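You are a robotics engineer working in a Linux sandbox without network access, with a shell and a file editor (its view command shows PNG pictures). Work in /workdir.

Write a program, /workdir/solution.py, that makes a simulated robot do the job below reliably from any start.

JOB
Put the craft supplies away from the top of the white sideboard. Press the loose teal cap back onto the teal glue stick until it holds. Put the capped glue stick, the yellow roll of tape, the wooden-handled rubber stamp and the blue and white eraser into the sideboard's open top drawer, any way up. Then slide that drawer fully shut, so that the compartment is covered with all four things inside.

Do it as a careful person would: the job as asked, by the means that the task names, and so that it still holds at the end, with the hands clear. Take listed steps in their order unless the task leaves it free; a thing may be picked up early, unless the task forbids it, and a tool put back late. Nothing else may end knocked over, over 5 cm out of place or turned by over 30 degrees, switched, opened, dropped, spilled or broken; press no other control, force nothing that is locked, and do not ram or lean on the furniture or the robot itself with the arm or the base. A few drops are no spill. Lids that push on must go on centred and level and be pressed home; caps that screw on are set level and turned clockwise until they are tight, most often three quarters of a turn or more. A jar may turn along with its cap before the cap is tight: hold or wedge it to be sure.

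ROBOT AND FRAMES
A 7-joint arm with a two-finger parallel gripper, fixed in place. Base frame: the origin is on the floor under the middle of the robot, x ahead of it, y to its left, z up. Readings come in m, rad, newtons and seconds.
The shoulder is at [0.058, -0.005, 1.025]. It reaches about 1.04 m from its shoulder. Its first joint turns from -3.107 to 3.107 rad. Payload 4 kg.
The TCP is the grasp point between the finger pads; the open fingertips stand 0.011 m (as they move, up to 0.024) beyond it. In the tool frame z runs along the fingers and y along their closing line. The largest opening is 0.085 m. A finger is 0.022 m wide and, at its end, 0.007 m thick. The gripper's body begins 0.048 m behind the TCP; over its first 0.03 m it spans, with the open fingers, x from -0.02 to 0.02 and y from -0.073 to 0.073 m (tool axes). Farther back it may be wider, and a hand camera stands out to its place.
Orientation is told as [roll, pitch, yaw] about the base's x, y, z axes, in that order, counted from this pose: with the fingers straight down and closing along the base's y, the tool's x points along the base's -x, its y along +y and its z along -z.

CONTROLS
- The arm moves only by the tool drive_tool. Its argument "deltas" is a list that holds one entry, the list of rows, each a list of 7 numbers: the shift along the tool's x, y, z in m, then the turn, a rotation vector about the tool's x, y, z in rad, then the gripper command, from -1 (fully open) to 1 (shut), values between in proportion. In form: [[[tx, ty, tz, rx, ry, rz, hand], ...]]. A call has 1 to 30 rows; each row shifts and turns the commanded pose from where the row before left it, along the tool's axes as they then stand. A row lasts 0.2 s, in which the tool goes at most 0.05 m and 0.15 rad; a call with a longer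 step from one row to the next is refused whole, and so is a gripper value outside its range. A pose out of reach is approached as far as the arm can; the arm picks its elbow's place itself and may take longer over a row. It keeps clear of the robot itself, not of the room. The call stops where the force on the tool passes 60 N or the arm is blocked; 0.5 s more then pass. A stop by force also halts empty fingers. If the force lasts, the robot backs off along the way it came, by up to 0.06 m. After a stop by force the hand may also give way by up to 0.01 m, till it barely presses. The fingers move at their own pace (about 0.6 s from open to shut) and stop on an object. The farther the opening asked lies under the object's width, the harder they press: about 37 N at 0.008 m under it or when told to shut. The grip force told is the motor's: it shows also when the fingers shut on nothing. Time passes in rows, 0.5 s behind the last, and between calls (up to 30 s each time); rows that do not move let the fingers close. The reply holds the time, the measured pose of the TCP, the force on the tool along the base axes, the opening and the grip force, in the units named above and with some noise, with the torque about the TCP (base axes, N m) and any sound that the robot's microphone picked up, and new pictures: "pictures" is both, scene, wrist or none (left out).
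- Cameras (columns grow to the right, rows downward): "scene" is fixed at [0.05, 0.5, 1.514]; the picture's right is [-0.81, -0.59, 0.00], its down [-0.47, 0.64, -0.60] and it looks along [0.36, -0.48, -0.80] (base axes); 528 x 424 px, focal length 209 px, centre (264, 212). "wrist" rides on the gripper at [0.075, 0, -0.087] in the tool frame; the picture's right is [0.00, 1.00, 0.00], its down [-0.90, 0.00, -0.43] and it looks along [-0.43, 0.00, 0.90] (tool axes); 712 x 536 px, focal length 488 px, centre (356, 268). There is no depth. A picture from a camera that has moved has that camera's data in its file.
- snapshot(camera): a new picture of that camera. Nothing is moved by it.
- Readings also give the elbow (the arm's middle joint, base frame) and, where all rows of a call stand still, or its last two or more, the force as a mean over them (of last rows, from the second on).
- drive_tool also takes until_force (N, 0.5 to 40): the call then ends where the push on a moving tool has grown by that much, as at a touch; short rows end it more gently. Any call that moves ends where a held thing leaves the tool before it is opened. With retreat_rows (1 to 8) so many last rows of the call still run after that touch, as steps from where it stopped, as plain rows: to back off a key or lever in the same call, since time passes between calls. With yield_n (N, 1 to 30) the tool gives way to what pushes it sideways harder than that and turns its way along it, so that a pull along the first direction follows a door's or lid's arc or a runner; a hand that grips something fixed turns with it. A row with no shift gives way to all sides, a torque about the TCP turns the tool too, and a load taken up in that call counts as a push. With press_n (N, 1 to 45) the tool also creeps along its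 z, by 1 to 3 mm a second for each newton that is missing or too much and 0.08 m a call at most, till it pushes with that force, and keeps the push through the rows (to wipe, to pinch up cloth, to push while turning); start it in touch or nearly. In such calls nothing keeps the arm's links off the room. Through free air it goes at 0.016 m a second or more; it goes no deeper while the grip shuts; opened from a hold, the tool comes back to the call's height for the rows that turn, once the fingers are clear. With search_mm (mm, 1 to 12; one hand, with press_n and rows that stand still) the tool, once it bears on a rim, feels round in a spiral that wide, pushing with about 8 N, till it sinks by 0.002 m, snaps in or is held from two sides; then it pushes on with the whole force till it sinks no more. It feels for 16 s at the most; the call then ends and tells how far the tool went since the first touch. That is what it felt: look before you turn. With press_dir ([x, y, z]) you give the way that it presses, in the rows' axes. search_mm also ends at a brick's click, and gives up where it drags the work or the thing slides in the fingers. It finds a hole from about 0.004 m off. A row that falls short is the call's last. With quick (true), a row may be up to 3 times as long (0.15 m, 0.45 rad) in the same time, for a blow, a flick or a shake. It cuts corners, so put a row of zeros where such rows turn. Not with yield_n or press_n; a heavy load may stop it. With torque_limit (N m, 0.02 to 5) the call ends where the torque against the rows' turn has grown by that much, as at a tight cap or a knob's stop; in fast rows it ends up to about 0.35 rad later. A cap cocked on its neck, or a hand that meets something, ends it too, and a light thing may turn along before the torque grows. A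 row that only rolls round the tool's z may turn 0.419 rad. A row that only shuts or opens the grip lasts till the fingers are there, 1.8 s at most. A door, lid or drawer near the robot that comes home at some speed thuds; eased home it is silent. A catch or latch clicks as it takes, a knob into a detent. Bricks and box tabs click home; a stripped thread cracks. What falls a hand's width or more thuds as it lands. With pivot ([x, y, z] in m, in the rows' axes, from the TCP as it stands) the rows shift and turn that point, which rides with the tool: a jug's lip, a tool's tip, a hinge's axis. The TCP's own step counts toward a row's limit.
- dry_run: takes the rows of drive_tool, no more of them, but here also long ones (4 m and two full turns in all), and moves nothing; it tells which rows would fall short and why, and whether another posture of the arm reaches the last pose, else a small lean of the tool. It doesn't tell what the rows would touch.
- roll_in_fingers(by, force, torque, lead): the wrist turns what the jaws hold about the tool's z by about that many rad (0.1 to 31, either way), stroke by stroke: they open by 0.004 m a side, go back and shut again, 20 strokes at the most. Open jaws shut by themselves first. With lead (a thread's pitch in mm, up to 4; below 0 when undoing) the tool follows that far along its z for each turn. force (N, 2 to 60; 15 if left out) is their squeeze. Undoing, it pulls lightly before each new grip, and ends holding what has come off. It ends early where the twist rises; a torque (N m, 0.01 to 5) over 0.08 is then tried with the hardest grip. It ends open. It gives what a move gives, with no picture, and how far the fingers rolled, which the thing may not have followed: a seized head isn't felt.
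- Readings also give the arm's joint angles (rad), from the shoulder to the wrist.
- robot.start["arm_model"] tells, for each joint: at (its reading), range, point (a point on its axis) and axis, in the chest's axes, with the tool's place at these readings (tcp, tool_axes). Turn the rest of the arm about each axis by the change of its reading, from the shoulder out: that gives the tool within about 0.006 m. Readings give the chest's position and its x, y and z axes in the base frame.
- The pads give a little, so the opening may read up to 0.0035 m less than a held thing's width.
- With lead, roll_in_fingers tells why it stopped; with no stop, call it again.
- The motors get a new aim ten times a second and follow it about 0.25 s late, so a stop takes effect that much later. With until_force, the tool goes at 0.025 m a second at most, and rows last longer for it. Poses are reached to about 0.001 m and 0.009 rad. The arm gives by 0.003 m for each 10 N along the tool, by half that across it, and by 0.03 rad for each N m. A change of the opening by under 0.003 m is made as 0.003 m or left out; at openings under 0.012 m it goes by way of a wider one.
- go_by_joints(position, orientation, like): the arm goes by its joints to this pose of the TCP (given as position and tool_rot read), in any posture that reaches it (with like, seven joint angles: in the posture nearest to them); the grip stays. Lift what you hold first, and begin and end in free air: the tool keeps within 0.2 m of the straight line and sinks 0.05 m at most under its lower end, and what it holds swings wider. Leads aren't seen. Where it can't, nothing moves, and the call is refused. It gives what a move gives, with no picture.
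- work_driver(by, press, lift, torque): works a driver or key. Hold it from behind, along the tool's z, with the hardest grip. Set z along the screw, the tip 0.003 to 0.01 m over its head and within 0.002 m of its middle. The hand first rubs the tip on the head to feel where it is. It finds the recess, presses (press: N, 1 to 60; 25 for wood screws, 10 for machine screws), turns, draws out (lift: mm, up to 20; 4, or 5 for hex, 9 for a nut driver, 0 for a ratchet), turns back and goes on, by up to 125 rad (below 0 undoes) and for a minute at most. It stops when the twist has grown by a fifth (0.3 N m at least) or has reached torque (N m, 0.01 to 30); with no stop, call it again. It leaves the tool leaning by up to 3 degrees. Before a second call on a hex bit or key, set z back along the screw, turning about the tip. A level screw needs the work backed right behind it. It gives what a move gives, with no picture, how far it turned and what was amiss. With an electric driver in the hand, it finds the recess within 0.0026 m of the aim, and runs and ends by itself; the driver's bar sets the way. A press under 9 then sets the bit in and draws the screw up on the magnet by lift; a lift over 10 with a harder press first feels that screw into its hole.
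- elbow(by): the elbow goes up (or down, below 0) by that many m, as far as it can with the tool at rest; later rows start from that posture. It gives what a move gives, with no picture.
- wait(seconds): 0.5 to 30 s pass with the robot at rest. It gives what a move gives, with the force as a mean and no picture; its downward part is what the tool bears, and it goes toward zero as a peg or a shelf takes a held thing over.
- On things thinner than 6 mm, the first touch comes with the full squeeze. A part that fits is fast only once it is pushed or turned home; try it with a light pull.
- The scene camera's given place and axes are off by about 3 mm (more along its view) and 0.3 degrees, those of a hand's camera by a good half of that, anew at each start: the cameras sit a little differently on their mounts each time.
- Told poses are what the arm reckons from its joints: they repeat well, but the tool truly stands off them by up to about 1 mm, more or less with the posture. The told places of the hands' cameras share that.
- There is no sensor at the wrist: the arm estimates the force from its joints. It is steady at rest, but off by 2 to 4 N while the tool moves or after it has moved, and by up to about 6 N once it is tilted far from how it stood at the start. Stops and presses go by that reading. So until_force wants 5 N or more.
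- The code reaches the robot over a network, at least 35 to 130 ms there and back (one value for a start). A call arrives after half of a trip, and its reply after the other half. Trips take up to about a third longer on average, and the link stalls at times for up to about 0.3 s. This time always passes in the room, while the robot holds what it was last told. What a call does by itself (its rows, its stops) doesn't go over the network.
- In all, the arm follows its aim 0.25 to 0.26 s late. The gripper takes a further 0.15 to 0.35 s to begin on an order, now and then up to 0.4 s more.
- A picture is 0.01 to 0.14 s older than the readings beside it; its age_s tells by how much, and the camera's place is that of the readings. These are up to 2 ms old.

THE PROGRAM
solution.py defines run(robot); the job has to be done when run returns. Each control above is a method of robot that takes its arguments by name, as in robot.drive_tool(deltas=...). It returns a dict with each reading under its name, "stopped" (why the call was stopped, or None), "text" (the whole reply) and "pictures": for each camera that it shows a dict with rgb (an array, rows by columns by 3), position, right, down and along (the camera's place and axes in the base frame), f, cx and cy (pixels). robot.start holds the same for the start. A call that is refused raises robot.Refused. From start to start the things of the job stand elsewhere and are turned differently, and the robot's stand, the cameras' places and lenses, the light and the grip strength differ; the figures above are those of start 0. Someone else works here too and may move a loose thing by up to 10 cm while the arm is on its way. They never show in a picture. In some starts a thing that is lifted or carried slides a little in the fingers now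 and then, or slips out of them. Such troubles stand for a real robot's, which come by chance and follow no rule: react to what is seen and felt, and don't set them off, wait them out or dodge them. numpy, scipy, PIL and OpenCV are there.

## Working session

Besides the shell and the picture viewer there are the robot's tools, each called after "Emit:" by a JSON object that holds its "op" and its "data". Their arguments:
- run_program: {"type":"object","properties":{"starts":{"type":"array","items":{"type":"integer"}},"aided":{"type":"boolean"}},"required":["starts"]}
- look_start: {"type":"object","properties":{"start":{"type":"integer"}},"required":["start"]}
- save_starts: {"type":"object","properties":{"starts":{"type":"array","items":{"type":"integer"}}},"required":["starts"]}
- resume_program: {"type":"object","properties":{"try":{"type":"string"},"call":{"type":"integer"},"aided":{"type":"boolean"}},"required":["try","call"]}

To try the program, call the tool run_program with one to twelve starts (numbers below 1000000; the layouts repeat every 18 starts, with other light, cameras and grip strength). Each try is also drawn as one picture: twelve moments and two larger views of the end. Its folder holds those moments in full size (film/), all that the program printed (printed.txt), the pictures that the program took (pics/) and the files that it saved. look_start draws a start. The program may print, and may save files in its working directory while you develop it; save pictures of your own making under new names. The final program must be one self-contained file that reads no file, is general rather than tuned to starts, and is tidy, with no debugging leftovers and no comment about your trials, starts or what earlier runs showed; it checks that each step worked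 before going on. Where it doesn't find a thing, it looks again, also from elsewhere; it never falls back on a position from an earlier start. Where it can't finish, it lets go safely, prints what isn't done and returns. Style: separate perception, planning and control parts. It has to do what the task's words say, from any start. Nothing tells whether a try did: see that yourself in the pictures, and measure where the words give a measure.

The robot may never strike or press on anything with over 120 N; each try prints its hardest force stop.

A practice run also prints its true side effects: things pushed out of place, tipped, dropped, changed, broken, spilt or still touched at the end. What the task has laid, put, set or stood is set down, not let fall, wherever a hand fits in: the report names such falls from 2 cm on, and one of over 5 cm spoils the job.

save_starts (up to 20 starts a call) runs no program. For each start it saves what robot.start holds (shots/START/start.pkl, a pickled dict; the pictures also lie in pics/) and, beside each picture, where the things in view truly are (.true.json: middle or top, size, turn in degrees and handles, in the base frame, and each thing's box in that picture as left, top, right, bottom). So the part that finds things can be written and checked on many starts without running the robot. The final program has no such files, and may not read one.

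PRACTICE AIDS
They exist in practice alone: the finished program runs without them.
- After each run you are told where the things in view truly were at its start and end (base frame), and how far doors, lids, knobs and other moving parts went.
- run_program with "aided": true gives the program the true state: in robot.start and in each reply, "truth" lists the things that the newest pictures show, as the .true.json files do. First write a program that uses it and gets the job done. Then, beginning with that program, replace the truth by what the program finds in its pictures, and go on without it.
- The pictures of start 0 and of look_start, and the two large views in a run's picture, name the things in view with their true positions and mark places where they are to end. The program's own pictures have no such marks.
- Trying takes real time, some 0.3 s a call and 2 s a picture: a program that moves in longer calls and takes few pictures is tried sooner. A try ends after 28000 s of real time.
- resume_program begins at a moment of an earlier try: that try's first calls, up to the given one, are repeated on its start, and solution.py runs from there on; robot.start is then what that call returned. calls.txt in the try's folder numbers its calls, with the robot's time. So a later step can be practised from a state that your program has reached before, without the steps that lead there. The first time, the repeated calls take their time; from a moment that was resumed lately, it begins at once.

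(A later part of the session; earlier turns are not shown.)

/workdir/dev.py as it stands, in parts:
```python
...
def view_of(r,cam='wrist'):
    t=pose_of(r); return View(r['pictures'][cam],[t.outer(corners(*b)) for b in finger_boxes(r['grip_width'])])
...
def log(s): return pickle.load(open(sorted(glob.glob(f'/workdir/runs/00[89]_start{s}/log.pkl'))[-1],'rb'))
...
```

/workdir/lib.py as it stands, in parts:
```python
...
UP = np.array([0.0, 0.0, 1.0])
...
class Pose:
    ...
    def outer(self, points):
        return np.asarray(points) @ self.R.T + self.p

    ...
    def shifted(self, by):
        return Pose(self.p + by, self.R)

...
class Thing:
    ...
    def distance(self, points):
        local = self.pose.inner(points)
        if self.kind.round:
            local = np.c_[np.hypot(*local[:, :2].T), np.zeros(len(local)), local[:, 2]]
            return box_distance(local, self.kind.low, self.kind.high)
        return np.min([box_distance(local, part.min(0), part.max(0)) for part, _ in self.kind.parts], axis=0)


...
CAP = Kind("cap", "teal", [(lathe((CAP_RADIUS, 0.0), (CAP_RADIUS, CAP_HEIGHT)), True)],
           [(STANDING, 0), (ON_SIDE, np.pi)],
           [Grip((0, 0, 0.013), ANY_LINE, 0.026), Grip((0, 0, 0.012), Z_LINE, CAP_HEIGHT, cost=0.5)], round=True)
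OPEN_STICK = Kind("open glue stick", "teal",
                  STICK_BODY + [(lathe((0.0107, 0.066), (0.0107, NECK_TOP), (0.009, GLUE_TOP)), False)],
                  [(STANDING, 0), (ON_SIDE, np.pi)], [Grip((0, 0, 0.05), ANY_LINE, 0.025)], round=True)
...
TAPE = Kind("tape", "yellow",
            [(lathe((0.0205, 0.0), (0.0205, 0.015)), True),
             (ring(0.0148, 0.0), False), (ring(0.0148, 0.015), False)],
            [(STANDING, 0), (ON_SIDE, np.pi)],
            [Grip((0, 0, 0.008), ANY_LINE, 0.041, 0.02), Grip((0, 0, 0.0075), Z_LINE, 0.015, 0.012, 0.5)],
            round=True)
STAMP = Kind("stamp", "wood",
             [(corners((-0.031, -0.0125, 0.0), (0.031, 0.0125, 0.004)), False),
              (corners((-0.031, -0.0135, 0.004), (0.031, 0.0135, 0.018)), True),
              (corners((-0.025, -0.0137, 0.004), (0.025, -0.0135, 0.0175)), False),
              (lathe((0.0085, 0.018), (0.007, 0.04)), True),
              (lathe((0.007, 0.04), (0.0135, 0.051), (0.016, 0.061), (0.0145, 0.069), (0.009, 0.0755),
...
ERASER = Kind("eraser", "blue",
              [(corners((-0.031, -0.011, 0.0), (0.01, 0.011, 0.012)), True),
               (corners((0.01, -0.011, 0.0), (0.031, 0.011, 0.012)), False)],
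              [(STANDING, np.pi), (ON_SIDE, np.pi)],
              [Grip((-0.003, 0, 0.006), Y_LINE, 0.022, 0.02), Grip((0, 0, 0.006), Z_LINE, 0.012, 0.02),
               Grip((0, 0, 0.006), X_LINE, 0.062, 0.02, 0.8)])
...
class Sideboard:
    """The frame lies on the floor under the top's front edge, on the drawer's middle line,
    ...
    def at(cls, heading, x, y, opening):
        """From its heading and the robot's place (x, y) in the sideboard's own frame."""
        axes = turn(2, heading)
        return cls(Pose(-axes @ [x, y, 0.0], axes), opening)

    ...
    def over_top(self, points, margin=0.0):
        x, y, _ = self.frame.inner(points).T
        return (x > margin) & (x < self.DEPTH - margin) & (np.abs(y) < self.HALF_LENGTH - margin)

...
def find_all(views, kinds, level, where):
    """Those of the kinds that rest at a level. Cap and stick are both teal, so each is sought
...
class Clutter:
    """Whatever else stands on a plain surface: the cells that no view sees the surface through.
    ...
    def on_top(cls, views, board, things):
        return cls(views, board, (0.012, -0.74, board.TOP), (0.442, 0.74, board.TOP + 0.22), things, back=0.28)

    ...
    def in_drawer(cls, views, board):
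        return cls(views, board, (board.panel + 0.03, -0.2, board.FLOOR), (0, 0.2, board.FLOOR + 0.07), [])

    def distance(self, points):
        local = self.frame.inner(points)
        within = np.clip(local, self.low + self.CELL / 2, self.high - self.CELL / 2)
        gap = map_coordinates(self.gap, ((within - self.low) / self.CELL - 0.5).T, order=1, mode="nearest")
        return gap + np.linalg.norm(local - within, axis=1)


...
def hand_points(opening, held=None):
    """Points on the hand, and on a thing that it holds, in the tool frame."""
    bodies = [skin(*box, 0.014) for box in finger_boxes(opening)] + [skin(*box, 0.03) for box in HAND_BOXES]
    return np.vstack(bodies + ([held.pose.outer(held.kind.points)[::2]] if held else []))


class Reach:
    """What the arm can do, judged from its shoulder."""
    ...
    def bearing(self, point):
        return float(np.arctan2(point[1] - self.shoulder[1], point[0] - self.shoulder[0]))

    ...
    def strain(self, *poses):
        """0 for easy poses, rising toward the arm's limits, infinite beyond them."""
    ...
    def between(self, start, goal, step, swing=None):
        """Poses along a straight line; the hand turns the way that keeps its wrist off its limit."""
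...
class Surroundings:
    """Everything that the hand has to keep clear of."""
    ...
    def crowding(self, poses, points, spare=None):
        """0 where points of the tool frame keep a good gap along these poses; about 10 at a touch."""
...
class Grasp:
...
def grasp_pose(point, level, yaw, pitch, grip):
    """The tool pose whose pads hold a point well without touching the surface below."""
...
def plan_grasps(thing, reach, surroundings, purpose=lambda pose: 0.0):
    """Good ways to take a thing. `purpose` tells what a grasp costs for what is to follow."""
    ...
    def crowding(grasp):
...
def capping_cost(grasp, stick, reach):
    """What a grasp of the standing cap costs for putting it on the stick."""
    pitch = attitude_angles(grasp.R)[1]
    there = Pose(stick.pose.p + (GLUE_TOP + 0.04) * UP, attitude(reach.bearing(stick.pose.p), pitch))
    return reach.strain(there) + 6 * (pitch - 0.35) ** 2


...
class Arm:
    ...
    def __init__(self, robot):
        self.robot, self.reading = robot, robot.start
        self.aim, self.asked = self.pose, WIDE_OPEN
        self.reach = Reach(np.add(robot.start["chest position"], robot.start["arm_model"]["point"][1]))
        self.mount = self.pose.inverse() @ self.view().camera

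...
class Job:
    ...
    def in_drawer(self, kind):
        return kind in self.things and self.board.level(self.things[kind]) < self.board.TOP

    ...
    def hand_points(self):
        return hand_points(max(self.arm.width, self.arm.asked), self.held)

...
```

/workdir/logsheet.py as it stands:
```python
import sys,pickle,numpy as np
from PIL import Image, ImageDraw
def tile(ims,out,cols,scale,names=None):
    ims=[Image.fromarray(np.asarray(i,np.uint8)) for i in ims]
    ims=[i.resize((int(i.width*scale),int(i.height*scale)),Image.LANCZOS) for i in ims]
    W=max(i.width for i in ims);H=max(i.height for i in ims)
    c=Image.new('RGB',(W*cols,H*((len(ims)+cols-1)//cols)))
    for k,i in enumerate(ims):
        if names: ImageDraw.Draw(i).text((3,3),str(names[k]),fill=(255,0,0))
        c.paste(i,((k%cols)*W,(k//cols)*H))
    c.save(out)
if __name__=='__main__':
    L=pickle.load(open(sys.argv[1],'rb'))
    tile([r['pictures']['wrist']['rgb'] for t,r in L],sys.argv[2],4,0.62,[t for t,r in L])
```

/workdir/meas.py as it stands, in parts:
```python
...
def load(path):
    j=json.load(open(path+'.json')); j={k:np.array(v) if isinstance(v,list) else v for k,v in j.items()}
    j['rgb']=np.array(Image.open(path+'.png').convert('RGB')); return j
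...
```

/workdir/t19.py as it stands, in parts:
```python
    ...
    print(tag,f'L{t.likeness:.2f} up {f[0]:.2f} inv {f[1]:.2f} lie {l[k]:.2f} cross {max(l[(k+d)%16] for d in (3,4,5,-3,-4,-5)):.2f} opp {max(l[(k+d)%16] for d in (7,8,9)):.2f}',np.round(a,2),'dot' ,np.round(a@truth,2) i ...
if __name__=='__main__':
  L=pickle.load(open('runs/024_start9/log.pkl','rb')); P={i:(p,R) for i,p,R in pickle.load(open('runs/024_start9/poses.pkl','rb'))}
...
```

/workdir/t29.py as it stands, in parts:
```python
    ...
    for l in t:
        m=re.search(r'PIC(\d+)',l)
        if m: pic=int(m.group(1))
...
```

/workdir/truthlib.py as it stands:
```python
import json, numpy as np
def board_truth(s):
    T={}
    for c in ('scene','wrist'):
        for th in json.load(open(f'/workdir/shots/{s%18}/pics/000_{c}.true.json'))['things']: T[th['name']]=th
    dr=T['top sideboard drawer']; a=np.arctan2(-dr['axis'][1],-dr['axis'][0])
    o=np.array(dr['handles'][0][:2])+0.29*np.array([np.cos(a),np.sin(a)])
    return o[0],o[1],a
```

View /workdir/runs/037_start107/film.png

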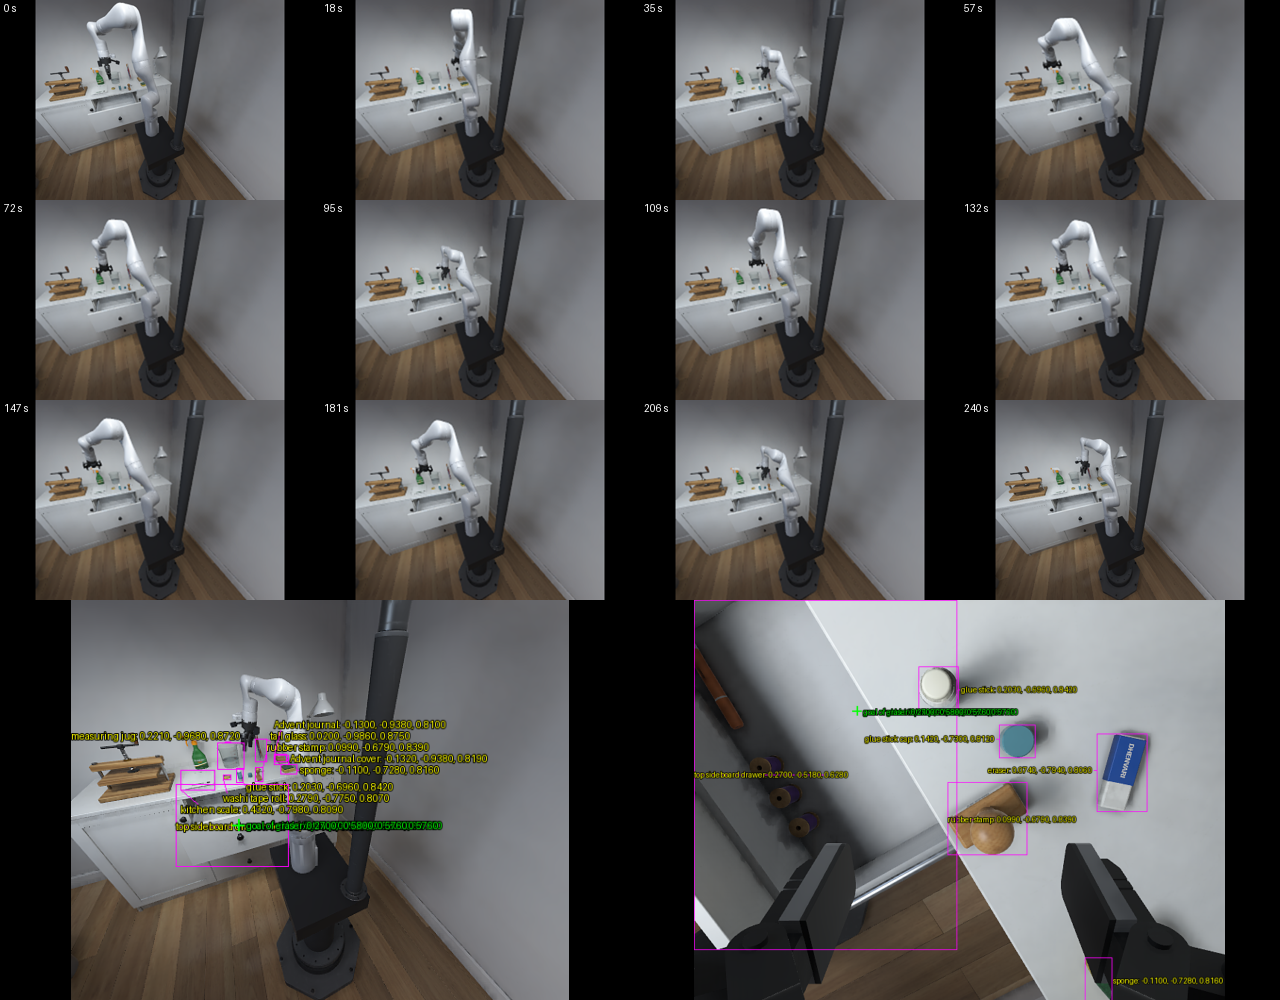

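```bash
cd /workdir && cp solution.py final_v1.py && ls runs/037_start107 runs/037_start107/pics | head -70; head -40 runs/037_start107/calls.txt | cut -c1-220; cat src/z_dev.py
```

```text
runs/037_start107:
calls.txt
film
film.png
pics
printed.txt
solution.py

runs/037_start107/pics:
000_scene.json
000_scene.png
000_wrist.json
000_wrist.png
003_wrist.json
003_wrist.png
004_wrist.json
004_wrist.png
006_wrist.json
006_wrist.png
007_wrist.json
007_wrist.png
011_wrist.json
011_wrist.png
016_wrist.json
016_wrist.png
018_wrist.json
018_wrist.png
019_wrist.json
019_wrist.png
020_wrist.json
020_wrist.png
022_wrist.json
022_wrist.png
025_wrist.json
025_wrist.png
030_wrist.json
030_wrist.png
032_wrist.json
032_wrist.png
033_wrist.json
033_wrist.png
034_wrist.json
034_wrist.png
036_wrist.json
036_wrist.png
039_wrist.json
039_wrist.png
044_wrist.json
044_wrist.png
046_wrist.json
046_wrist.png
047_wrist.json
047_wrist.png
048_wrist.json
048_wrist.png
050_wrist.json
050_wrist.png
053_wrist.json
053_wrist.png
058_wrist.json
058_wrist.png
060_wrist.json
060_wrist.png
061_wrist.json
061_wrist.png
062_wrist.json
062_wrist.png
064_wrist.json
064_wrist.png
067_wrist.json
1 6.5 s go_by_joints
2 7.2 s drive_tool
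3 12.5 s drive_tool
4 15.1 s drive_tool
5 17.8 s drive_tool
6 25.7 s dry_run
7 30.2 s drive_tool
8 34.8 s drive_tool
9 36.6 s drive_tool
10 38.1 s drive_tool
11 41.7 s drive_tool
12 44.3 s drive_tool
13 46.5 s drive_tool
14 49.2 s drive_tool
15 51.8 s drive_tool
16 56.8 s dry_run
17 60.9 s drive_tool
18 65.1 s drive_tool
19 66.9 s drive_tool
20 68.4 s drive_tool
21 72.0 s drive_tool
22 74.6 s drive_tool
23 76.9 s drive_tool
24 79.5 s drive_tool
25 82.1 s drive_tool
26 86.9 s dry_run
27 90.8 s drive_tool
28 95.1 s drive_tool
29 96.9 s drive_tool
30 98.4 s drive_tool
31 101.8 s drive_tool
32 104.4 s drive_tool
33 106.7 s drive_tool
34 109.3 s drive_tool
35 111.9 s drive_tool
36 117.0 s dry_run
37 120.9 s drive_tool
38 125.4 s drive_tool
39 127.1 s drive_tool
40 128.7 s drive_tool


# ---- development logging ----
import pickle as _pickle, sys as _sys, time as _time, traceback as _tb
np.set_printoptions(suppress=True,linewidth=200,precision=4)
_NAMES=('glue stick cap','glue stick','washi tape roll','rubber stamp','eraser'); _LOG=[]; _F=open('trace.txt','w'); _STATE={'n':0}
def _say(*a): print(*a,file=_F,flush=True)
def _short(x):
    if isinstance(x,Thing): return f"<{x.kind.name} {np.round(x.middle,4).tolist()} up{x.pose.R[2,2]:.2f} L{x.likeness:.2f}>"
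    if isinstance(x,Kind): return x.name
    if isinstance(x,Pose): return f"<{np.round(x.p,4).tolist()} {np.round(attitude_angles(x.R),2).tolist()}>"
    if isinstance(x,Sideboard): return f"<board {np.round(x.numbers,3).tolist()}>"
    if isinstance(x,Grasp): return f"<grasp {_short(x.pose)} {x.width} {x.opening:.3f}>"
    if isinstance(x,(tuple,list)): return '['+' '.join(_short(y) for y in x[:2])+(' ..' if len(x)>2 else '')+']'
    if isinstance(x,np.ndarray): return str(np.round(x,4).tolist()) if x.size<7 else 'arr'
    if isinstance(x,(float,np.floating)): return f"{x:.4g}"
    if isinstance(x,(str,int,bool,np.bool_)) or x is None: return str(x)
    return '_'
def _traced(f,name,args=True):
    def g(*a,**k):
        if args: _say(f">{name}",' '.join(_short(x) for x in a))
        try: r=f(*a,**k)
        except Exception as e: _say(f"!{name} {type(e).__name__} {e}"); raise
        if r is not None or not args: _say(f"={name}",_short(r))
        return r
    return g
for _n in ('find','fit_sideboard','fit_rims','plan_grasps','plan_set_downs','fit_held_cap','neck_rim','plan_stick_views','settle_depth','cap_is_inverted'):
    if _n in globals(): globals()[_n]=_traced(globals()[_n],_n,False)
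for _n,_f in list(vars(Job).items()):
    if callable(_f) and not _n.startswith('_') and _n not in ('in_drawer','undone','viewpoint','route','check_hold','look_from','persist','travel','move','in_hand','find_near','back_out','unwind'): setattr(Job,_n,_traced(_f,_n))
_match=match
def match(view,kind,pose):
    r=_match(view,kind,pose)
    if _sys._getframe(1).f_code.co_name=='pick': _say('=match',_short(r))
    return r
_drive=Arm.thread
def _thread(self,legs,point):
    r=_drive(self,legs,point); _say('note thread',r,np.round((self.pose.outer(point)-legs[-1][0][-1].outer(point))*1e3,1)); return r
Arm.thread=_thread
Arm.can_do=_traced(Arm.can_do,'can_do',False)
class _Robot:
    def __init__(s,r): s._r=r; s.start=r.start; s.Refused=r.Refused; _LOG.append(('start',r.start))
    def __getattr__(s,n):
        def f(**k):
            r=getattr(s._r,n)(**k); _STATE['n']+=1
            if n=='dry_run':
                if r.get('would fall short'): _say('  dry',r['text'][:200].replace('\n',' '))
            elif 'position' in r:
                _say(f"  #{_STATE['n']} {n if n!='drive_tool' else len(k['deltas'][0])} t{r['time']} p{r['position']} w{r['grip_width']} F{r.get('mean force',r['wrist_force'])} q{np.round(r['joint angles'],1).tolist()}",*[f"{a}={b}" for a,b in k.items() if a not in('deltas','pictures')],('STOP:'+r['stopped'].split(':',1)[-1][:70]) if r['stopped'] else '',('HEARD:'+str(r['heard'])) if r.get('heard') else '',f"g{r['grasp_force']}",f"PIC{len(_LOG)}" if r.get('pictures') else '')
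                extra=[l for l in r['text'].split('\n') if not l.startswith(('time','position','tool_rot','wrist_force','mean force','torque','grip_w','grasp_f','joint','elbow','chest','heard','picture','scene','wrist'))]
                if extra and not (r['stopped'] and extra==[r['stopped']]): _say('  TEXT',' | '.join(extra)[:260])
            for t in r.get('truth',[]):
                if t['name'] in _NAMES and r.get('pictures'):
                    old=_STATE.get(t['name']); _STATE[t['name']]=t
                    if old and np.linalg.norm(np.subtract(old['centre'],t['centre']))>.003 and np.linalg.norm(np.subtract(t['centre'],r['position']))>.05: _say('  TRUTH',t['name'],old['centre'],'->',t['centre'],'tilt',t['tilt'])
            if r.get('pictures'): _LOG.append((_STATE['n'],r))
            return r
        return f
_run=run
def run(robot):
    try: _run(_Robot(robot))
    except Exception: _say(_tb.format_exc()); print(_tb.format_exc()[-400:])
    finally: _pickle.dump(_LOG,open('log.pkl','wb'))
```

```bash
cd /workdir && python build.py dev && cat dev.py | head -80 && cat build.py
```

```text
import pickle,sys,glob,time,os
sys.path.insert(0,'/workdir')
from lib import *
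import lib
from truthlib import board_truth
from logsheet import tile
np.set_printoptions(suppress=True,linewidth=200,precision=4)
def pose_of(r): return Pose(np.array(r['position']),Rotation.from_euler('xyz',r['tool_rot']).as_matrix()@np.diag([-1.,1,-1]))
def view_of(r,cam='wrist'):
    t=pose_of(r); return View(r['pictures'][cam],[t.outer(corners(*b)) for b in finger_boxes(r['grip_width'])])
def true_board(s):
    x,y,a=board_truth(s); return Sideboard(Pose(np.array([x,y,0]),turn(2,a)),0.28)
NAMES={'glue stick cap':CAP,'glue stick':OPEN_STICK,'washi tape roll':TAPE,'rubber stamp':STAMP,'eraser':ERASER}
def true_things(L):
    T={}
    for _,r in L:
        for t in r.get('truth',[]):
            if t['name'] in NAMES: T[NAMES[t['name']]]=Thing(NAMES[t['name']],Pose(np.array([*t['centre'][:2],t['foot_top_z'][0]]),turn(2,np.radians(t['yaw']))))
    return T
def log(s): return pickle.load(open(sorted(glob.glob(f'/workdir/runs/00[89]_start{s}/log.pkl'))[-1],'rb'))
def draw(v,things=(),edges=(),gain=None,box=None,k=1):
    im=v.rgb*(gain or 225/np.percentile(v.rgb,98)); x0,y0,x1,y1=box or (0,0,*v.size)
    im=np.clip(im,0,255).astype(np.uint8); im=np.pad(im,((400,400),(400,400),(0,0)))[y0+400:y1+400,x0+400:x1+400]
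    im=cv2.resize(im,None,fx=k,fy=k,interpolation=cv2.INTER_CUBIC)
    f=lambda P:np.round(np.clip((v.project(P)-[x0,y0]+.5)*k-.5,-9000,9000)*16).astype(np.int32)
    for t in things:
        for P,c in t.kind.parts: cv2.polylines(im,[cv2.convexHull(f(t.pose.outer(P)))],True,(255,0,0) if c else (255,0,255),1,cv2.LINE_AA,4)
    for P in edges:
        for q in f(P): cv2.circle(im,tuple(map(int,q)),12,(255,0,0),-1,cv2.LINE_AA,4)
    return im
import sys,glob
src=''.join(open(f).read() for f in sorted(glob.glob('/workdir/src/[a-y]_*.py')))
open('/workdir/lib.py','w').write(src)
if len(sys.argv)>1:
    if sys.argv[1]=='dev': src+=open('/workdir/src/z_dev.py').read()
    for f in sys.argv[2:]: src+=open(f).read()
    open('/workdir/solution.py','w').write(src)
```

Emit:
{"op": "run_program", "data": {"starts": [107], "aided": true}}

```text
start 107: the program ran to its end; ended at 374 s after 134 calls; force stops 0; side effects: none; picture: runs/038_start107/film.png
truly, at the start (base frame, m): glue stick middle [0.203, -0.696, 0.842], turned -122.0 degrees; washi tape roll middle [0.279, -0.775, 0.807], turned -92.0 degrees; top sideboard drawer inside top [0.27, -0.58, 0.576], turned 180.0 degrees; rubber stamp middle [0.099, -0.679, 0.839], turned 92.0 degrees; top sideboard drawer middle [0.27, -0.518, 0.628], slid to 0.28 (shut 0.0, open 0.348)
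truly, at the end (base frame, m): top sideboard drawer middle [0.27, -0.798, 0.628], slid to -0.0 (shut 0.0, open 0.348); kitchen scale tare button middle [0.377, -0.712, 0.819], slid to -0.0 (shut 0.0, open 0.002); kitchen scale middle [0.432, -0.798, 0.809], turned 180.0 degrees; measuring jug middle [0.221, -0.968, 0.872], turned -150.0 degrees
truly, parts that move: top sideboard drawer slides from 0 (shut) to 348 (open) mm: 280 at the start, -0 to 280 on the way, -0 at the end; kitchen scale tare button slides from 0 (shut) to 2 (open) mm: -0 at the start, -0 to -0 on the way, -0 at the end; book press crank turns from 0 (shut) to 2520 (open) degrees: 0.1 at the start, 0.1 to 0.1 on the way, 0.1 at the end; book press platen slides from 0 (shut) to 56 (open) mm: 0 at the start, 0 to 0 on the way, 0 at the end; Advent journal cover turns from 0 (shut) to 175 (open) degrees: -0 at the start, -0 to -0 on the way, -0 at the end
Trying again: the cap is out of reach.
Trying again: the cap is out of reach.
Trying again: the cap is out of reach.
Trying again: the cap is out of reach.
Trying again: the cap is out of reach.
All done.
```

```bash
cd /workdir && head -120 runs/038_start107/trace.txt | cut -c1-230
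```

```text
>run _
>find_sideboard _
  #1 go_by_joints t6.4 p[0.2271, -0.4582, 1.1336] w0.0851 F[0.0, 0.9, 0.1] q[-1.0, 0.0, 0.2, 1.7, 0.2, 0.9, -0.3] position=[0.22707481094338033, -0.45837002691701945, 1.133841723562206] orientation=[1.1102230246251565e-16, 0.55000
  #2 1 t7.2 p[0.2272, -0.4582, 1.1337] w0.0851 F[-0.05, 1.12, 0.07] q[-1.0, 0.0, 0.2, 1.7, 0.2, 0.9, -0.3]   g0.0 PIC1
=fit_sideboard [<board [-1.569, -0.633, -0.268, 0.274]> 0.4824]
=fit_sideboard [<board [-1.569, -0.633, -0.269, 0.274]> 0.4806]
=fit_sideboard [<board [-1.569, -0.633, -0.268, 0.274]> 0.4826]
=find_sideboard _
>survey _ 0 _
  #3 11 t12.3 p[0.3912, -0.6413, 1.0945] w0.0851 F[0.49, 1.49, 1.08] q[-0.9, 0.5, 0.2, 1.3, 0.2, 0.7, -0.4]   g0.1 PIC2
  #4 10 t14.9 p[0.178, -0.6389, 1.0965] w0.0851 F[0.05, -0.26, -0.25] q[-1.2, 0.3, 0.2, 1.6, 0.1, 0.5, -0.2]   g0.1 PIC3
  #5 10 t17.5 p[-0.0338, -0.6391, 1.0981] w0.0851 F[0.88, 0.13, 0.16] q[-1.7, 0.3, 0.0, 1.6, -0.2, 0.5, 0.3]   g0.1 PIC4
=fit_sideboard [<board [-1.569, -0.639, -0.271, 0.279]> 0.5915]
=find <cap [0.1437, -0.7315, 0.812] up1.00 L0.82>
=find <open glue stick [0.2048, -0.6979, 0.8418] up1.00 L0.64>
=find <open glue stick [0.1439, -0.7308, 0.8418] up1.00 L0.68>
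=find None
=find <tape [0.2805, -0.7765, 0.8075] up1.00 L0.77>
=find <stamp [0.1015, -0.6799, 0.839] up1.00 L0.88>
=find <eraser [0.0761, -0.7966, 0.806] up1.00 L0.75>
>cap_stick _
>stand_up _ cap
>locate _ cap
=locate <cap [0.1437, -0.7315, 0.812] up1.00 L0.82>
=stand_up <cap [0.1437, -0.7315, 0.812] up1.00 L0.82>
>stand_up _ open glue stick
>locate _ open glue stick
=locate <open glue stick [0.2048, -0.6979, 0.8418] up1.00 L0.64>
=stand_up <open glue stick [0.2048, -0.6979, 0.8418] up1.00 L0.64>
>pick _ cap _
>locate _ cap
=locate <cap [0.1437, -0.7315, 0.812] up1.00 L0.82>
>choose_grasp _ <cap [0.1437, -0.7315, 0.812] up1.00 L0.82> _
=plan_grasps [<grasp <[0.1403, -0.7295, 0.8286] [-0.52, 0.25, 0.0]> 0.026 0.052> <grasp <[0.1403, -0.7295, 0.8286] [-0.52, 0.25, 0.0]> 0.026 0.040>]
=can_do True
=choose_grasp <grasp <[0.1403, -0.7295, 0.8286] [-0.52, 0.25, 0.0]> 0.026 0.052>
  #7 16 t28.9 p[0.129, -0.7242, 0.9384] w0.0524 F[0.37, 2.4, 2.01] q[-1.6, 1.1, -0.2, 0.4, -0.0, 1.5, 1.0]   g0.0 PIC5
>refresh _ _ cap
=find <cap [0.1435, -0.7309, 0.812] up1.00 L0.86>
=find None
=find None
=find <stamp [0.1011, -0.679, 0.839] up1.00 L0.89>
=find <eraser [0.0749, -0.7941, 0.806] up1.00 L0.72>
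=refresh <cap [0.1435, -0.7309, 0.812] up1.00 L0.86>
>choose_grasp _ <cap [0.1435, -0.7309, 0.812] up1.00 L0.86> _
=plan_grasps []
!choose_grasp Trouble the cap is out of reach
!pick Trouble the cap is out of reach
!cap_stick Trouble the cap is out of reach
>let_go _
  #8 5 t33.3 p[0.1288, -0.7242, 0.9384] w0.0725 F[0.55, 2.53, 1.54] q[-1.6, 1.1, -0.2, 0.4, -0.0, 1.5, 1.0]   g0.1 
  #9 6 t35.0 p[0.1292, -0.7236, 0.9783] w0.0725 F[0.9, 0.8, 1.6] q[-1.6, 1.1, -0.2, 0.2, -0.0, 1.7, 1.0]   g0.1 
  #10 4 t36.6 p[0.128, -0.6692, 1.0087] w0.0725 F[0.1, 1.3, 1.01] q[-1.6, 0.9, -0.2, 0.7, -0.1, 1.5, 1.0]   g0.0 
>cap_stick _
>study _ <cap [0.2048, -0.6979, 0.886] up1.00 L0.00> 0.01
  #11 13 t40.2 p[0.3076, -0.6308, 1.0343] w0.0851 F[0.98, 1.51, 1.69] q[-1.1, 0.6, 0.1, 1.2, 0.0, 0.8, -0.2]   g0.1 PIC6
=find None
  #12 10 t42.8 p[0.0822, -0.6793, 1.0336] w0.0851 F[0.29, 0.91, 0.19] q[-1.6, 0.6, 0.0, 1.2, -0.1, 0.8, 0.3]   g0.1 PIC7
=find None
>stand_up _ cap
>locate _ cap
>survey _ 0
  #13 8 t45.0 p[-0.0301, -0.6441, 1.0955] w0.0851 F[1.61, 0.24, 0.07] q[-1.7, 0.3, 0.1, 1.5, -0.2, 0.5, 0.3]   g0.1 PIC8
  #14 10 t47.7 p[0.1813, -0.6438, 1.0954] w0.0851 F[1.38, 0.83, 1.31] q[-1.2, 0.4, 0.2, 1.5, 0.0, 0.5, -0.2]   g0.1 PIC9
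  #15 10 t50.3 p[0.3952, -0.6459, 1.0958] w0.0851 F[0.51, 1.47, 0.86] q[-0.9, 0.5, 0.2, 1.2, 0.2, 0.7, -0.4]   g0.1 PIC10
=find <cap [0.143, -0.7313, 0.812] up1.00 L0.83>
=find <open glue stick [0.2057, -0.6953, 0.8418] up1.00 L0.62>
=find <open glue stick [0.1441, -0.731, 0.8418] up1.00 L0.71>
=find None
=find <tape [0.2804, -0.7763, 0.8075] up1.00 L0.77>
=find <stamp [0.1014, -0.6796, 0.839] up1.00 L0.91>
=find <eraser [0.0758, -0.7965, 0.806] up1.00 L0.73>
=locate <cap [0.143, -0.7313, 0.812] up1.00 L0.83>
=stand_up <cap [0.143, -0.7313, 0.812] up1.00 L0.83>
>stand_up _ open glue stick
>locate _ open glue stick
=locate <open glue stick [0.2057, -0.6953, 0.8418] up1.00 L0.62>
=stand_up <open glue stick [0.2057, -0.6953, 0.8418] up1.00 L0.62>
>pick _ cap _
>locate _ cap
=locate <cap [0.143, -0.7313, 0.812] up1.00 L0.83>
>choose_grasp _ <cap [0.143, -0.7313, 0.812] up1.00 L0.83> _
=plan_grasps [<grasp <[0.1396, -0.7293, 0.8286] [-0.52, 0.25, 0.0]> 0.026 0.052> <grasp <[0.1396, -0.7293, 0.8286] [-0.52, 0.25, 0.0]> 0.026 0.040>]
=can_do True
=choose_grasp <grasp <[0.1396, -0.7293, 0.8286] [-0.52, 0.25, 0.0]> 0.026 0.052>
  #17 14 t58.9 p[0.1297, -0.7229, 0.9373] w0.0524 F[0.08, 1.69, 1.42] q[-1.6, 1.1, -0.3, 0.4, 0.0, 1.5, 1.0]   g0.1 PIC11
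>refresh _ _ cap
=find <cap [0.1439, -0.7307, 0.812] up1.00 L0.87>
=find None
=find None
=find <stamp [0.1012, -0.6786, 0.839] up1.00 L0.89>
=find <eraser [0.0744, -0.7928, 0.806] up1.00 L0.72>
=refresh <cap [0.1439, -0.7307, 0.812] up1.00 L0.87>
>choose_grasp _ <cap [0.1439, -0.7307, 0.812] up1.00 L0.87> _
=plan_grasps []
!choose_grasp Trouble the cap is out of reach
!pick Trouble the cap is out of reach
!cap_stick Trouble the cap is out of reach
>let_go _
  #18 5 t63.1 p[0.1298, -0.7229, 0.9376] w0.0725 F[-0.03, 1.78, 0.84] q[-1.6, 1.1, -0.3, 0.4, 0.0, 1.5, 1.0]   g0.0 
  #19 6 t64.9 p[0.1297, -0.7227, 0.9772] w0.0725 F[0.4, 1.4, -0.8] q[-1.6, 1.1, -0.2, 0.2, 0.0, 1.6, 1.0]   g0.0 
  #20 4 t66.4 p[0.129, -0.67, 1.0078] w0.0725 F[0.53, 1.56, 0.33] q[-1.7, 0.9, -0.3, 0.7, 0.0, 1.5, 1.0]   g0.1 
>cap_stick _
>study _ <cap [0.2057, -0.6953, 0.886] up1.00 L0.00> 0.01
  #21 13 t70.0 p[0.3084, -0.6282, 1.035] w0.0851 F[0.97, 1.83, 1.23] q[-1.1, 0.6, 0.0, 1.3, 0.1, 0.8, -0.2]   g0.0 PIC12
=find None
  #22 10 t72.7 p[0.0834, -0.6773, 1.0339] w0.0851 F[0.33, 1.36, 0.01] q[-1.6, 0.6, -0.1, 1.2, -0.1, 0.8, 0.2]   g0.0 PIC13
=find None
>stand_up _ cap
>locate _ cap
>survey _ 0
  #23 8 t74.9 p[-0.0304, -0.6442, 1.095] w0.0851 F[-0.06, 1.4, 1.1] q[-1.8, 0.3, -0.0, 1.5, -0.2, 0.5, 0.2]   g0.0 PIC14
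  #24 10 t77.5 p[0.1813, -0.6442, 1.0956] w0.0851 F[0.53, 0.77, 1.59] q[-1.3, 0.4, 0.1, 1.5, 0.1, 0.5, -0.2]   g0.1 PIC15
  #25 10 t80.1 p[0.3947, -0.6458, 1.0966] w0.0851 F[1.15, 1.47, 1.77] q[-0.9, 0.5, 0.2, 1.2, 0.2, 0.7, -0.5]   g0.0 PIC16
=find <cap [0.1429, -0.7316, 0.812] up1.00 L0.84>
=find <open glue stick [0.2051, -0.6954, 0.8418] up1.00 L0.63>
=find <open glue stick [0.1435, -0.7312, 0.8418] up1.00 L0.71>
=find None
=find <tape [0.2803, -0.7767, 0.8075] up1.00 L0.76>
=find <stamp [0.1013, -0.6801, 0.839] up1.00 L0.90>
```

```bash
cd /workdir && cat > t107.py <<'EOF'
from dev import *
L=pickle.load(open('runs/038_start107/log.pkl','rb'))
start=L[0][1]
reach=Reach(np.add(start["chest position"],start["arm_model"]["point"][1]))
views=[view_of(r) for _,r in L[2:5]]+[view_of(L[1][1])]
board=Sideboard.at(-1.569,-0.639,-0.271,0.279)
found=find_all(views,[CAP,OPEN_STICK,TAPE,STAMP,ERASER],board.TOP,lambda p:board.over_top(p,-0.02))
cl=[Clutter.in_drawer(views,board),Clutter.on_top(views,board,found)]
pickle.dump((reach,board,[(t.kind.name,t.pose) for t in found],cl),open('s107.pkl','wb'))
cap=found[[t.kind for t in found].index(CAP)]; stick=found[[t.kind for t in found].index(OPEN_STICK)]
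S=Surroundings(board,cl,found)
grip=CAP.grips[0]
print('bearing',reach.bearing(cap.middle))
for yaw in np.arange(-np.pi,np.pi,np.pi/9):
    out=[]
    for pitch in (0.05,0.25,0.45,0.65):
        pose=grasp_pose(cap.pose.outer(grip.point),cap.foot,yaw,pitch,grip)
        hover=pose.shifted(0.065*UP-0.045*pose.R[:,2])
        pts=hand_points(0.04)
        way=reach.between(hover,pose,0.02); world=np.vstack([p.outer(pts) for p in way])
        out.append(f"st{reach.strain(pose,hover):4.1f} pu{capping_cost(pose,stick,reach):4.1f} cr{S.crowding(way,pts,cap):5.1f} "+' '.join(f"{t.kind.name[:2]}{t.distance(world).min()*1e3:3.0f}" for t in found if t.kind in (OPEN_STICK,STAMP))+f" cl{cl[1].distance(world).min()*1e3:3.0f}")
    print(f"{yaw:5.2f}",' | '.join(out))
EOF
python t107.py
```

```text
bearing -1.4501937449235907
-3.14 st inf pu inf cr  5.1 op 11 st  6 cl116 | st inf pu 0.1 cr 10.7 op -1 st 15 cl107 | st inf pu 0.1 cr 15.3 op -4 st 15 cl 92 | st inf pu 0.5 cr 28.6 op-11 st 14 cl 79
-2.79 st inf pu inf cr 29.2 op 11 st-11 cl102 | st inf pu 0.1 cr 24.4 op  0 st -3 cl 95 | st inf pu 0.1 cr 24.2 op -6 st  5 cl 89 | st inf pu 0.5 cr 28.6 op -9 st  5 cl 85
-2.44 st inf pu inf cr 23.1 op 11 st -8 cl 97 | st 1.7 pu 0.1 cr 37.3 op -1 st-10 cl 94 | st 0.3 pu 0.1 cr 48.1 op -8 st-10 cl 91 | st 0.3 pu 0.5 cr 49.1 op-10 st -8 cl 89
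-2.09 st inf pu inf cr 36.8 op  9 st-14 cl101 | st 0.4 pu 0.1 cr 43.0 op -3 st-11 cl102 | st 0.1 pu 0.1 cr 49.3 op -5 st-12 cl103 | st 0.1 pu 0.5 cr 61.8 op-11 st-13 cl103
-1.75 st inf pu inf cr 17.1 op  1 st  2 cl 99 | st 0.0 pu 0.1 cr 34.0 op -2 st -7 cl105 | st 0.0 pu 0.1 cr 52.1 op -7 st-13 cl110 | st 0.0 pu 0.5 cr 49.2 op -7 st-11 cl114
-1.40 st inf pu inf cr 25.0 op -7 st  4 cl103 | st 0.0 pu 0.1 cr 37.1 op -7 st -5 cl116 | st 0.0 pu 0.1 cr 38.6 op -7 st -6 cl123 | st 0.0 pu 0.5 cr 51.0 op -6 st-12 cl123
-1.05 st inf pu inf cr 15.3 op -3 st  9 cl103 | st 0.0 pu 0.1 cr 27.2 op -3 st -3 cl124 | st 0.0 pu 0.1 cr 45.8 op -3 st-13 cl120 | st 0.0 pu 0.5 cr 41.6 op -0 st-12 cl116
-0.70 st inf pu inf cr 20.1 op -4 st  5 cl115 | st 0.8 pu 0.1 cr 23.2 op  4 st -5 cl129 | st 0.2 pu 0.1 cr 34.7 op 12 st-14 cl118 | st 0.2 pu 0.5 cr 30.1 op 19 st-12 cl106
-0.35 st inf pu inf cr 10.5 op  5 st  4 cl116 | st inf pu 0.1 cr 17.3 op 19 st -5 cl120 | st 0.9 pu 0.1 cr 19.3 op 30 st -6 cl105 | st 0.3 pu 0.5 cr 31.7 op 28 st-12 cl 88
 0.00 st inf pu inf cr  7.4 op 17 st  2 cl120 | st inf pu 0.1 cr 20.7 op 33 st -7 cl119 | st inf pu 0.1 cr 30.3 op 37 st-12 cl101 | st inf pu 0.5 cr 28.9 op 35 st-11 cl 79
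 0.35 st inf pu inf cr 33.0 op 24 st-13 cl105 | st inf pu 0.1 cr 31.7 op 40 st-12 cl113 | st inf pu 0.1 cr 30.2 op 45 st-12 cl101 | st inf pu 0.5 cr 31.4 op 43 st-12 cl 81
 0.70 st inf pu inf cr 24.9 op 23 st -9 cl 99 | st inf pu 0.1 cr 23.1 op 39 st -8 cl104 | st inf pu 0.1 cr 27.8 op 44 st-11 cl108 | st inf pu 0.5 cr 19.6 op 42 st -6 cl 90
 1.05 st inf pu inf cr 26.7 op 15 st-10 cl101 | st inf pu 0.1 cr 14.2 op 31 st -3 cl101 | st inf pu 0.1 cr  5.1 op 36 st  5 cl101 | st inf pu 0.5 cr  2.8 op 34 st  8 cl 79
 1.40 st inf pu inf cr  9.5 op  4 st  6 cl 97 | st inf pu 0.1 cr  4.4 op 18 st  5 cl 93 | st inf pu 0.1 cr  4.4 op 28 st  5 cl 64 | st inf pu 0.5 cr  5.3 op 28 st  4 cl 40
 1.75 st inf pu inf cr 18.4 op -5 st 11 cl104 | st inf pu 0.1 cr  8.3 op  2 st 14 cl 97 | st inf pu 0.1 cr  1.6 op 10 st 14 cl 62 | st inf pu 0.5 cr  1.1 op 17 st 12 cl  6
 2.09 st inf pu inf cr 12.1 op -2 st 16 cl120 | st inf pu 0.1 cr 13.5 op -3 st 21 cl 97 | st inf pu 0.1 cr 13.7 op -3 st 21 cl 58 | st inf pu 0.5 cr 12.8 op -2 st 19 cl  4
 2.44 st inf pu inf cr 21.3 op -7 st 12 cl121 | st inf pu 0.1 cr 20.3 op -7 st 29 cl102 | st inf pu 0.1 cr 21.1 op -7 st 29 cl 68 | st inf pu 0.5 cr 21.5 op -7 st 28 cl 34
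 2.79 st inf pu inf cr 10.9 op -0 st 12 cl121 | st inf pu 0.1 cr 11.2 op -1 st 23 cl101 | st inf pu 0.1 cr 21.4 op -7 st 23 cl 82 | st inf pu 0.5 cr 21.5 op -7 st 22 cl 65
```

```bash
cd /workdir && cat > tcrowd.py <<'EOF'
from dev import *
import re
def scene(path):
    L=pickle.load(open(path+'/log.pkl','rb')); start=L[0][1]
    reach=Reach(np.add(start["chest position"],start["arm_model"]["point"][1]))
    tr=open(path+'/trace.txt').read(); part=tr[tr.index('>survey'):tr.index('>cap_stick')]
    idx=[int(x) for x in re.findall(r'PIC(\d+)',part)]
    b=eval(re.findall(r'<board (\[.*?\])>',part)[-1]); board=Sideboard.at(*b)
    views=[view_of(L[i][1]) for i in idx+[idx[0]-1]]
    found=find_all(views,[CAP,OPEN_STICK,TAPE,STAMP,ERASER],board.TOP,lambda p:board.over_top(p,-0.02))
    return reach,board,found,[Clutter.in_drawer(views,board),Clutter.on_top(views,board,found)]
if __name__=='__main__':
    out={}
    for s in range(30,48):
        path=sorted(glob.glob(f'runs/03[26]_start{s}'))[-1]
        reach,board,found,cl=scene(path)
        out[s%18]=(reach,board,[(t.kind.name,t.pose) for t in found],cl)
        T={t.kind:t for t in found}; line_=f"{s} (layout {s%18:2d})"
        for kind in (CAP,TAPE,STAMP,ERASER):
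            t0=time.time()
            g=plan_grasps(T[kind],reach,Surroundings(board,cl,list(T.values())),(lambda p:capping_cost(p,T[OPEN_STICK],reach)) if kind is CAP else lambda p:0.)
            line_+=f"  {kind.name} {g[0].crowding if g else np.inf:4.1f} ({time.time()-t0:.1f}s)"
            del T[kind]
            if kind is CAP: del T[OPEN_STICK]
        print(line_,flush=True)
    pickle.dump(out,open('scenes.pkl','wb'))
EOF
python tcrowd.py
```

```text
30 (layout 12)  cap  0.0 (0.1s)  tape  0.0 (0.1s)  stamp  0.0 (0.1s)  eraser  4.2 (0.0s)
31 (layout 13)  cap  1.8 (1.4s)  tape  0.0 (0.1s)  stamp  0.0 (0.1s)  eraser  0.0 (0.0s)
32 (layout 14)  cap  0.0 (0.6s)  tape  0.0 (0.1s)  stamp  0.0 (0.1s)  eraser  0.0 (0.1s)
33 (layout 15)  cap  0.0 (0.2s)  tape  0.0 (0.1s)  stamp  0.0 (0.1s)  eraser  7.3 (0.0s)
34 (layout 16)  cap  0.0 (0.2s)  tape  0.2 (0.3s)  stamp  0.0 (0.1s)  eraser  0.0 (0.0s)
35 (layout 17)  cap 13.5 (1.4s)  tape  0.0 (0.1s)  stamp  0.0 (0.1s)  eraser  0.0 (0.0s)
36 (layout  0)  cap  0.0 (0.1s)  tape  0.0 (0.1s)  stamp  0.0 (0.1s)  eraser  1.2 (0.0s)
37 (layout  1)  cap  6.6 (1.7s)  tape  0.0 (0.5s)  stamp  0.0 (0.1s)  eraser  0.0 (0.0s)
38 (layout  2)  cap  0.0 (0.3s)  tape  0.0 (0.1s)  stamp  0.0 (0.1s)  eraser  0.0 (0.0s)
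39 (layout  3)  cap  0.1 (1.0s)  tape  0.0 (0.1s)  stamp  0.0 (0.1s)  eraser  0.0 (0.0s)
40 (layout  4)  cap  0.0 (0.1s)  tape  0.0 (0.1s)  stamp  0.0 (0.1s)  eraser  0.9 (0.1s)
41 (layout  5)  cap  0.0 (0.3s)  tape  0.0 (0.1s)  stamp  0.0 (0.1s)  eraser  0.0 (0.0s)
42 (layout  6)  cap  0.0 (0.1s)  tape  0.0 (0.1s)  stamp  0.0 (0.1s)  eraser  3.8 (0.1s)
43 (layout  7)  cap  0.0 (0.1s)  tape  0.0 (0.1s)  stamp  0.0 (0.1s)  eraser  0.0 (0.0s)
44 (layout  8)  cap  0.9 (1.6s)  tape  0.0 (0.1s)  stamp  0.0 (0.1s)  eraser  0.0 (0.0s)
45 (layout  9)  cap  0.0 (0.2s)  tape  0.0 (0.1s)  stamp  0.0 (0.1s)  eraser  0.5 (0.0s)
46 (layout 10)  cap  0.0 (0.1s)  tape  0.0 (0.1s)  stamp  0.0 (0.1s)  eraser  0.0 (0.0s)
47 (layout 11)  cap  0.0 (0.2s)  tape  0.0 (0.1s)  stamp  0.0 (0.1s)  eraser  0.0 (0.0s)
```

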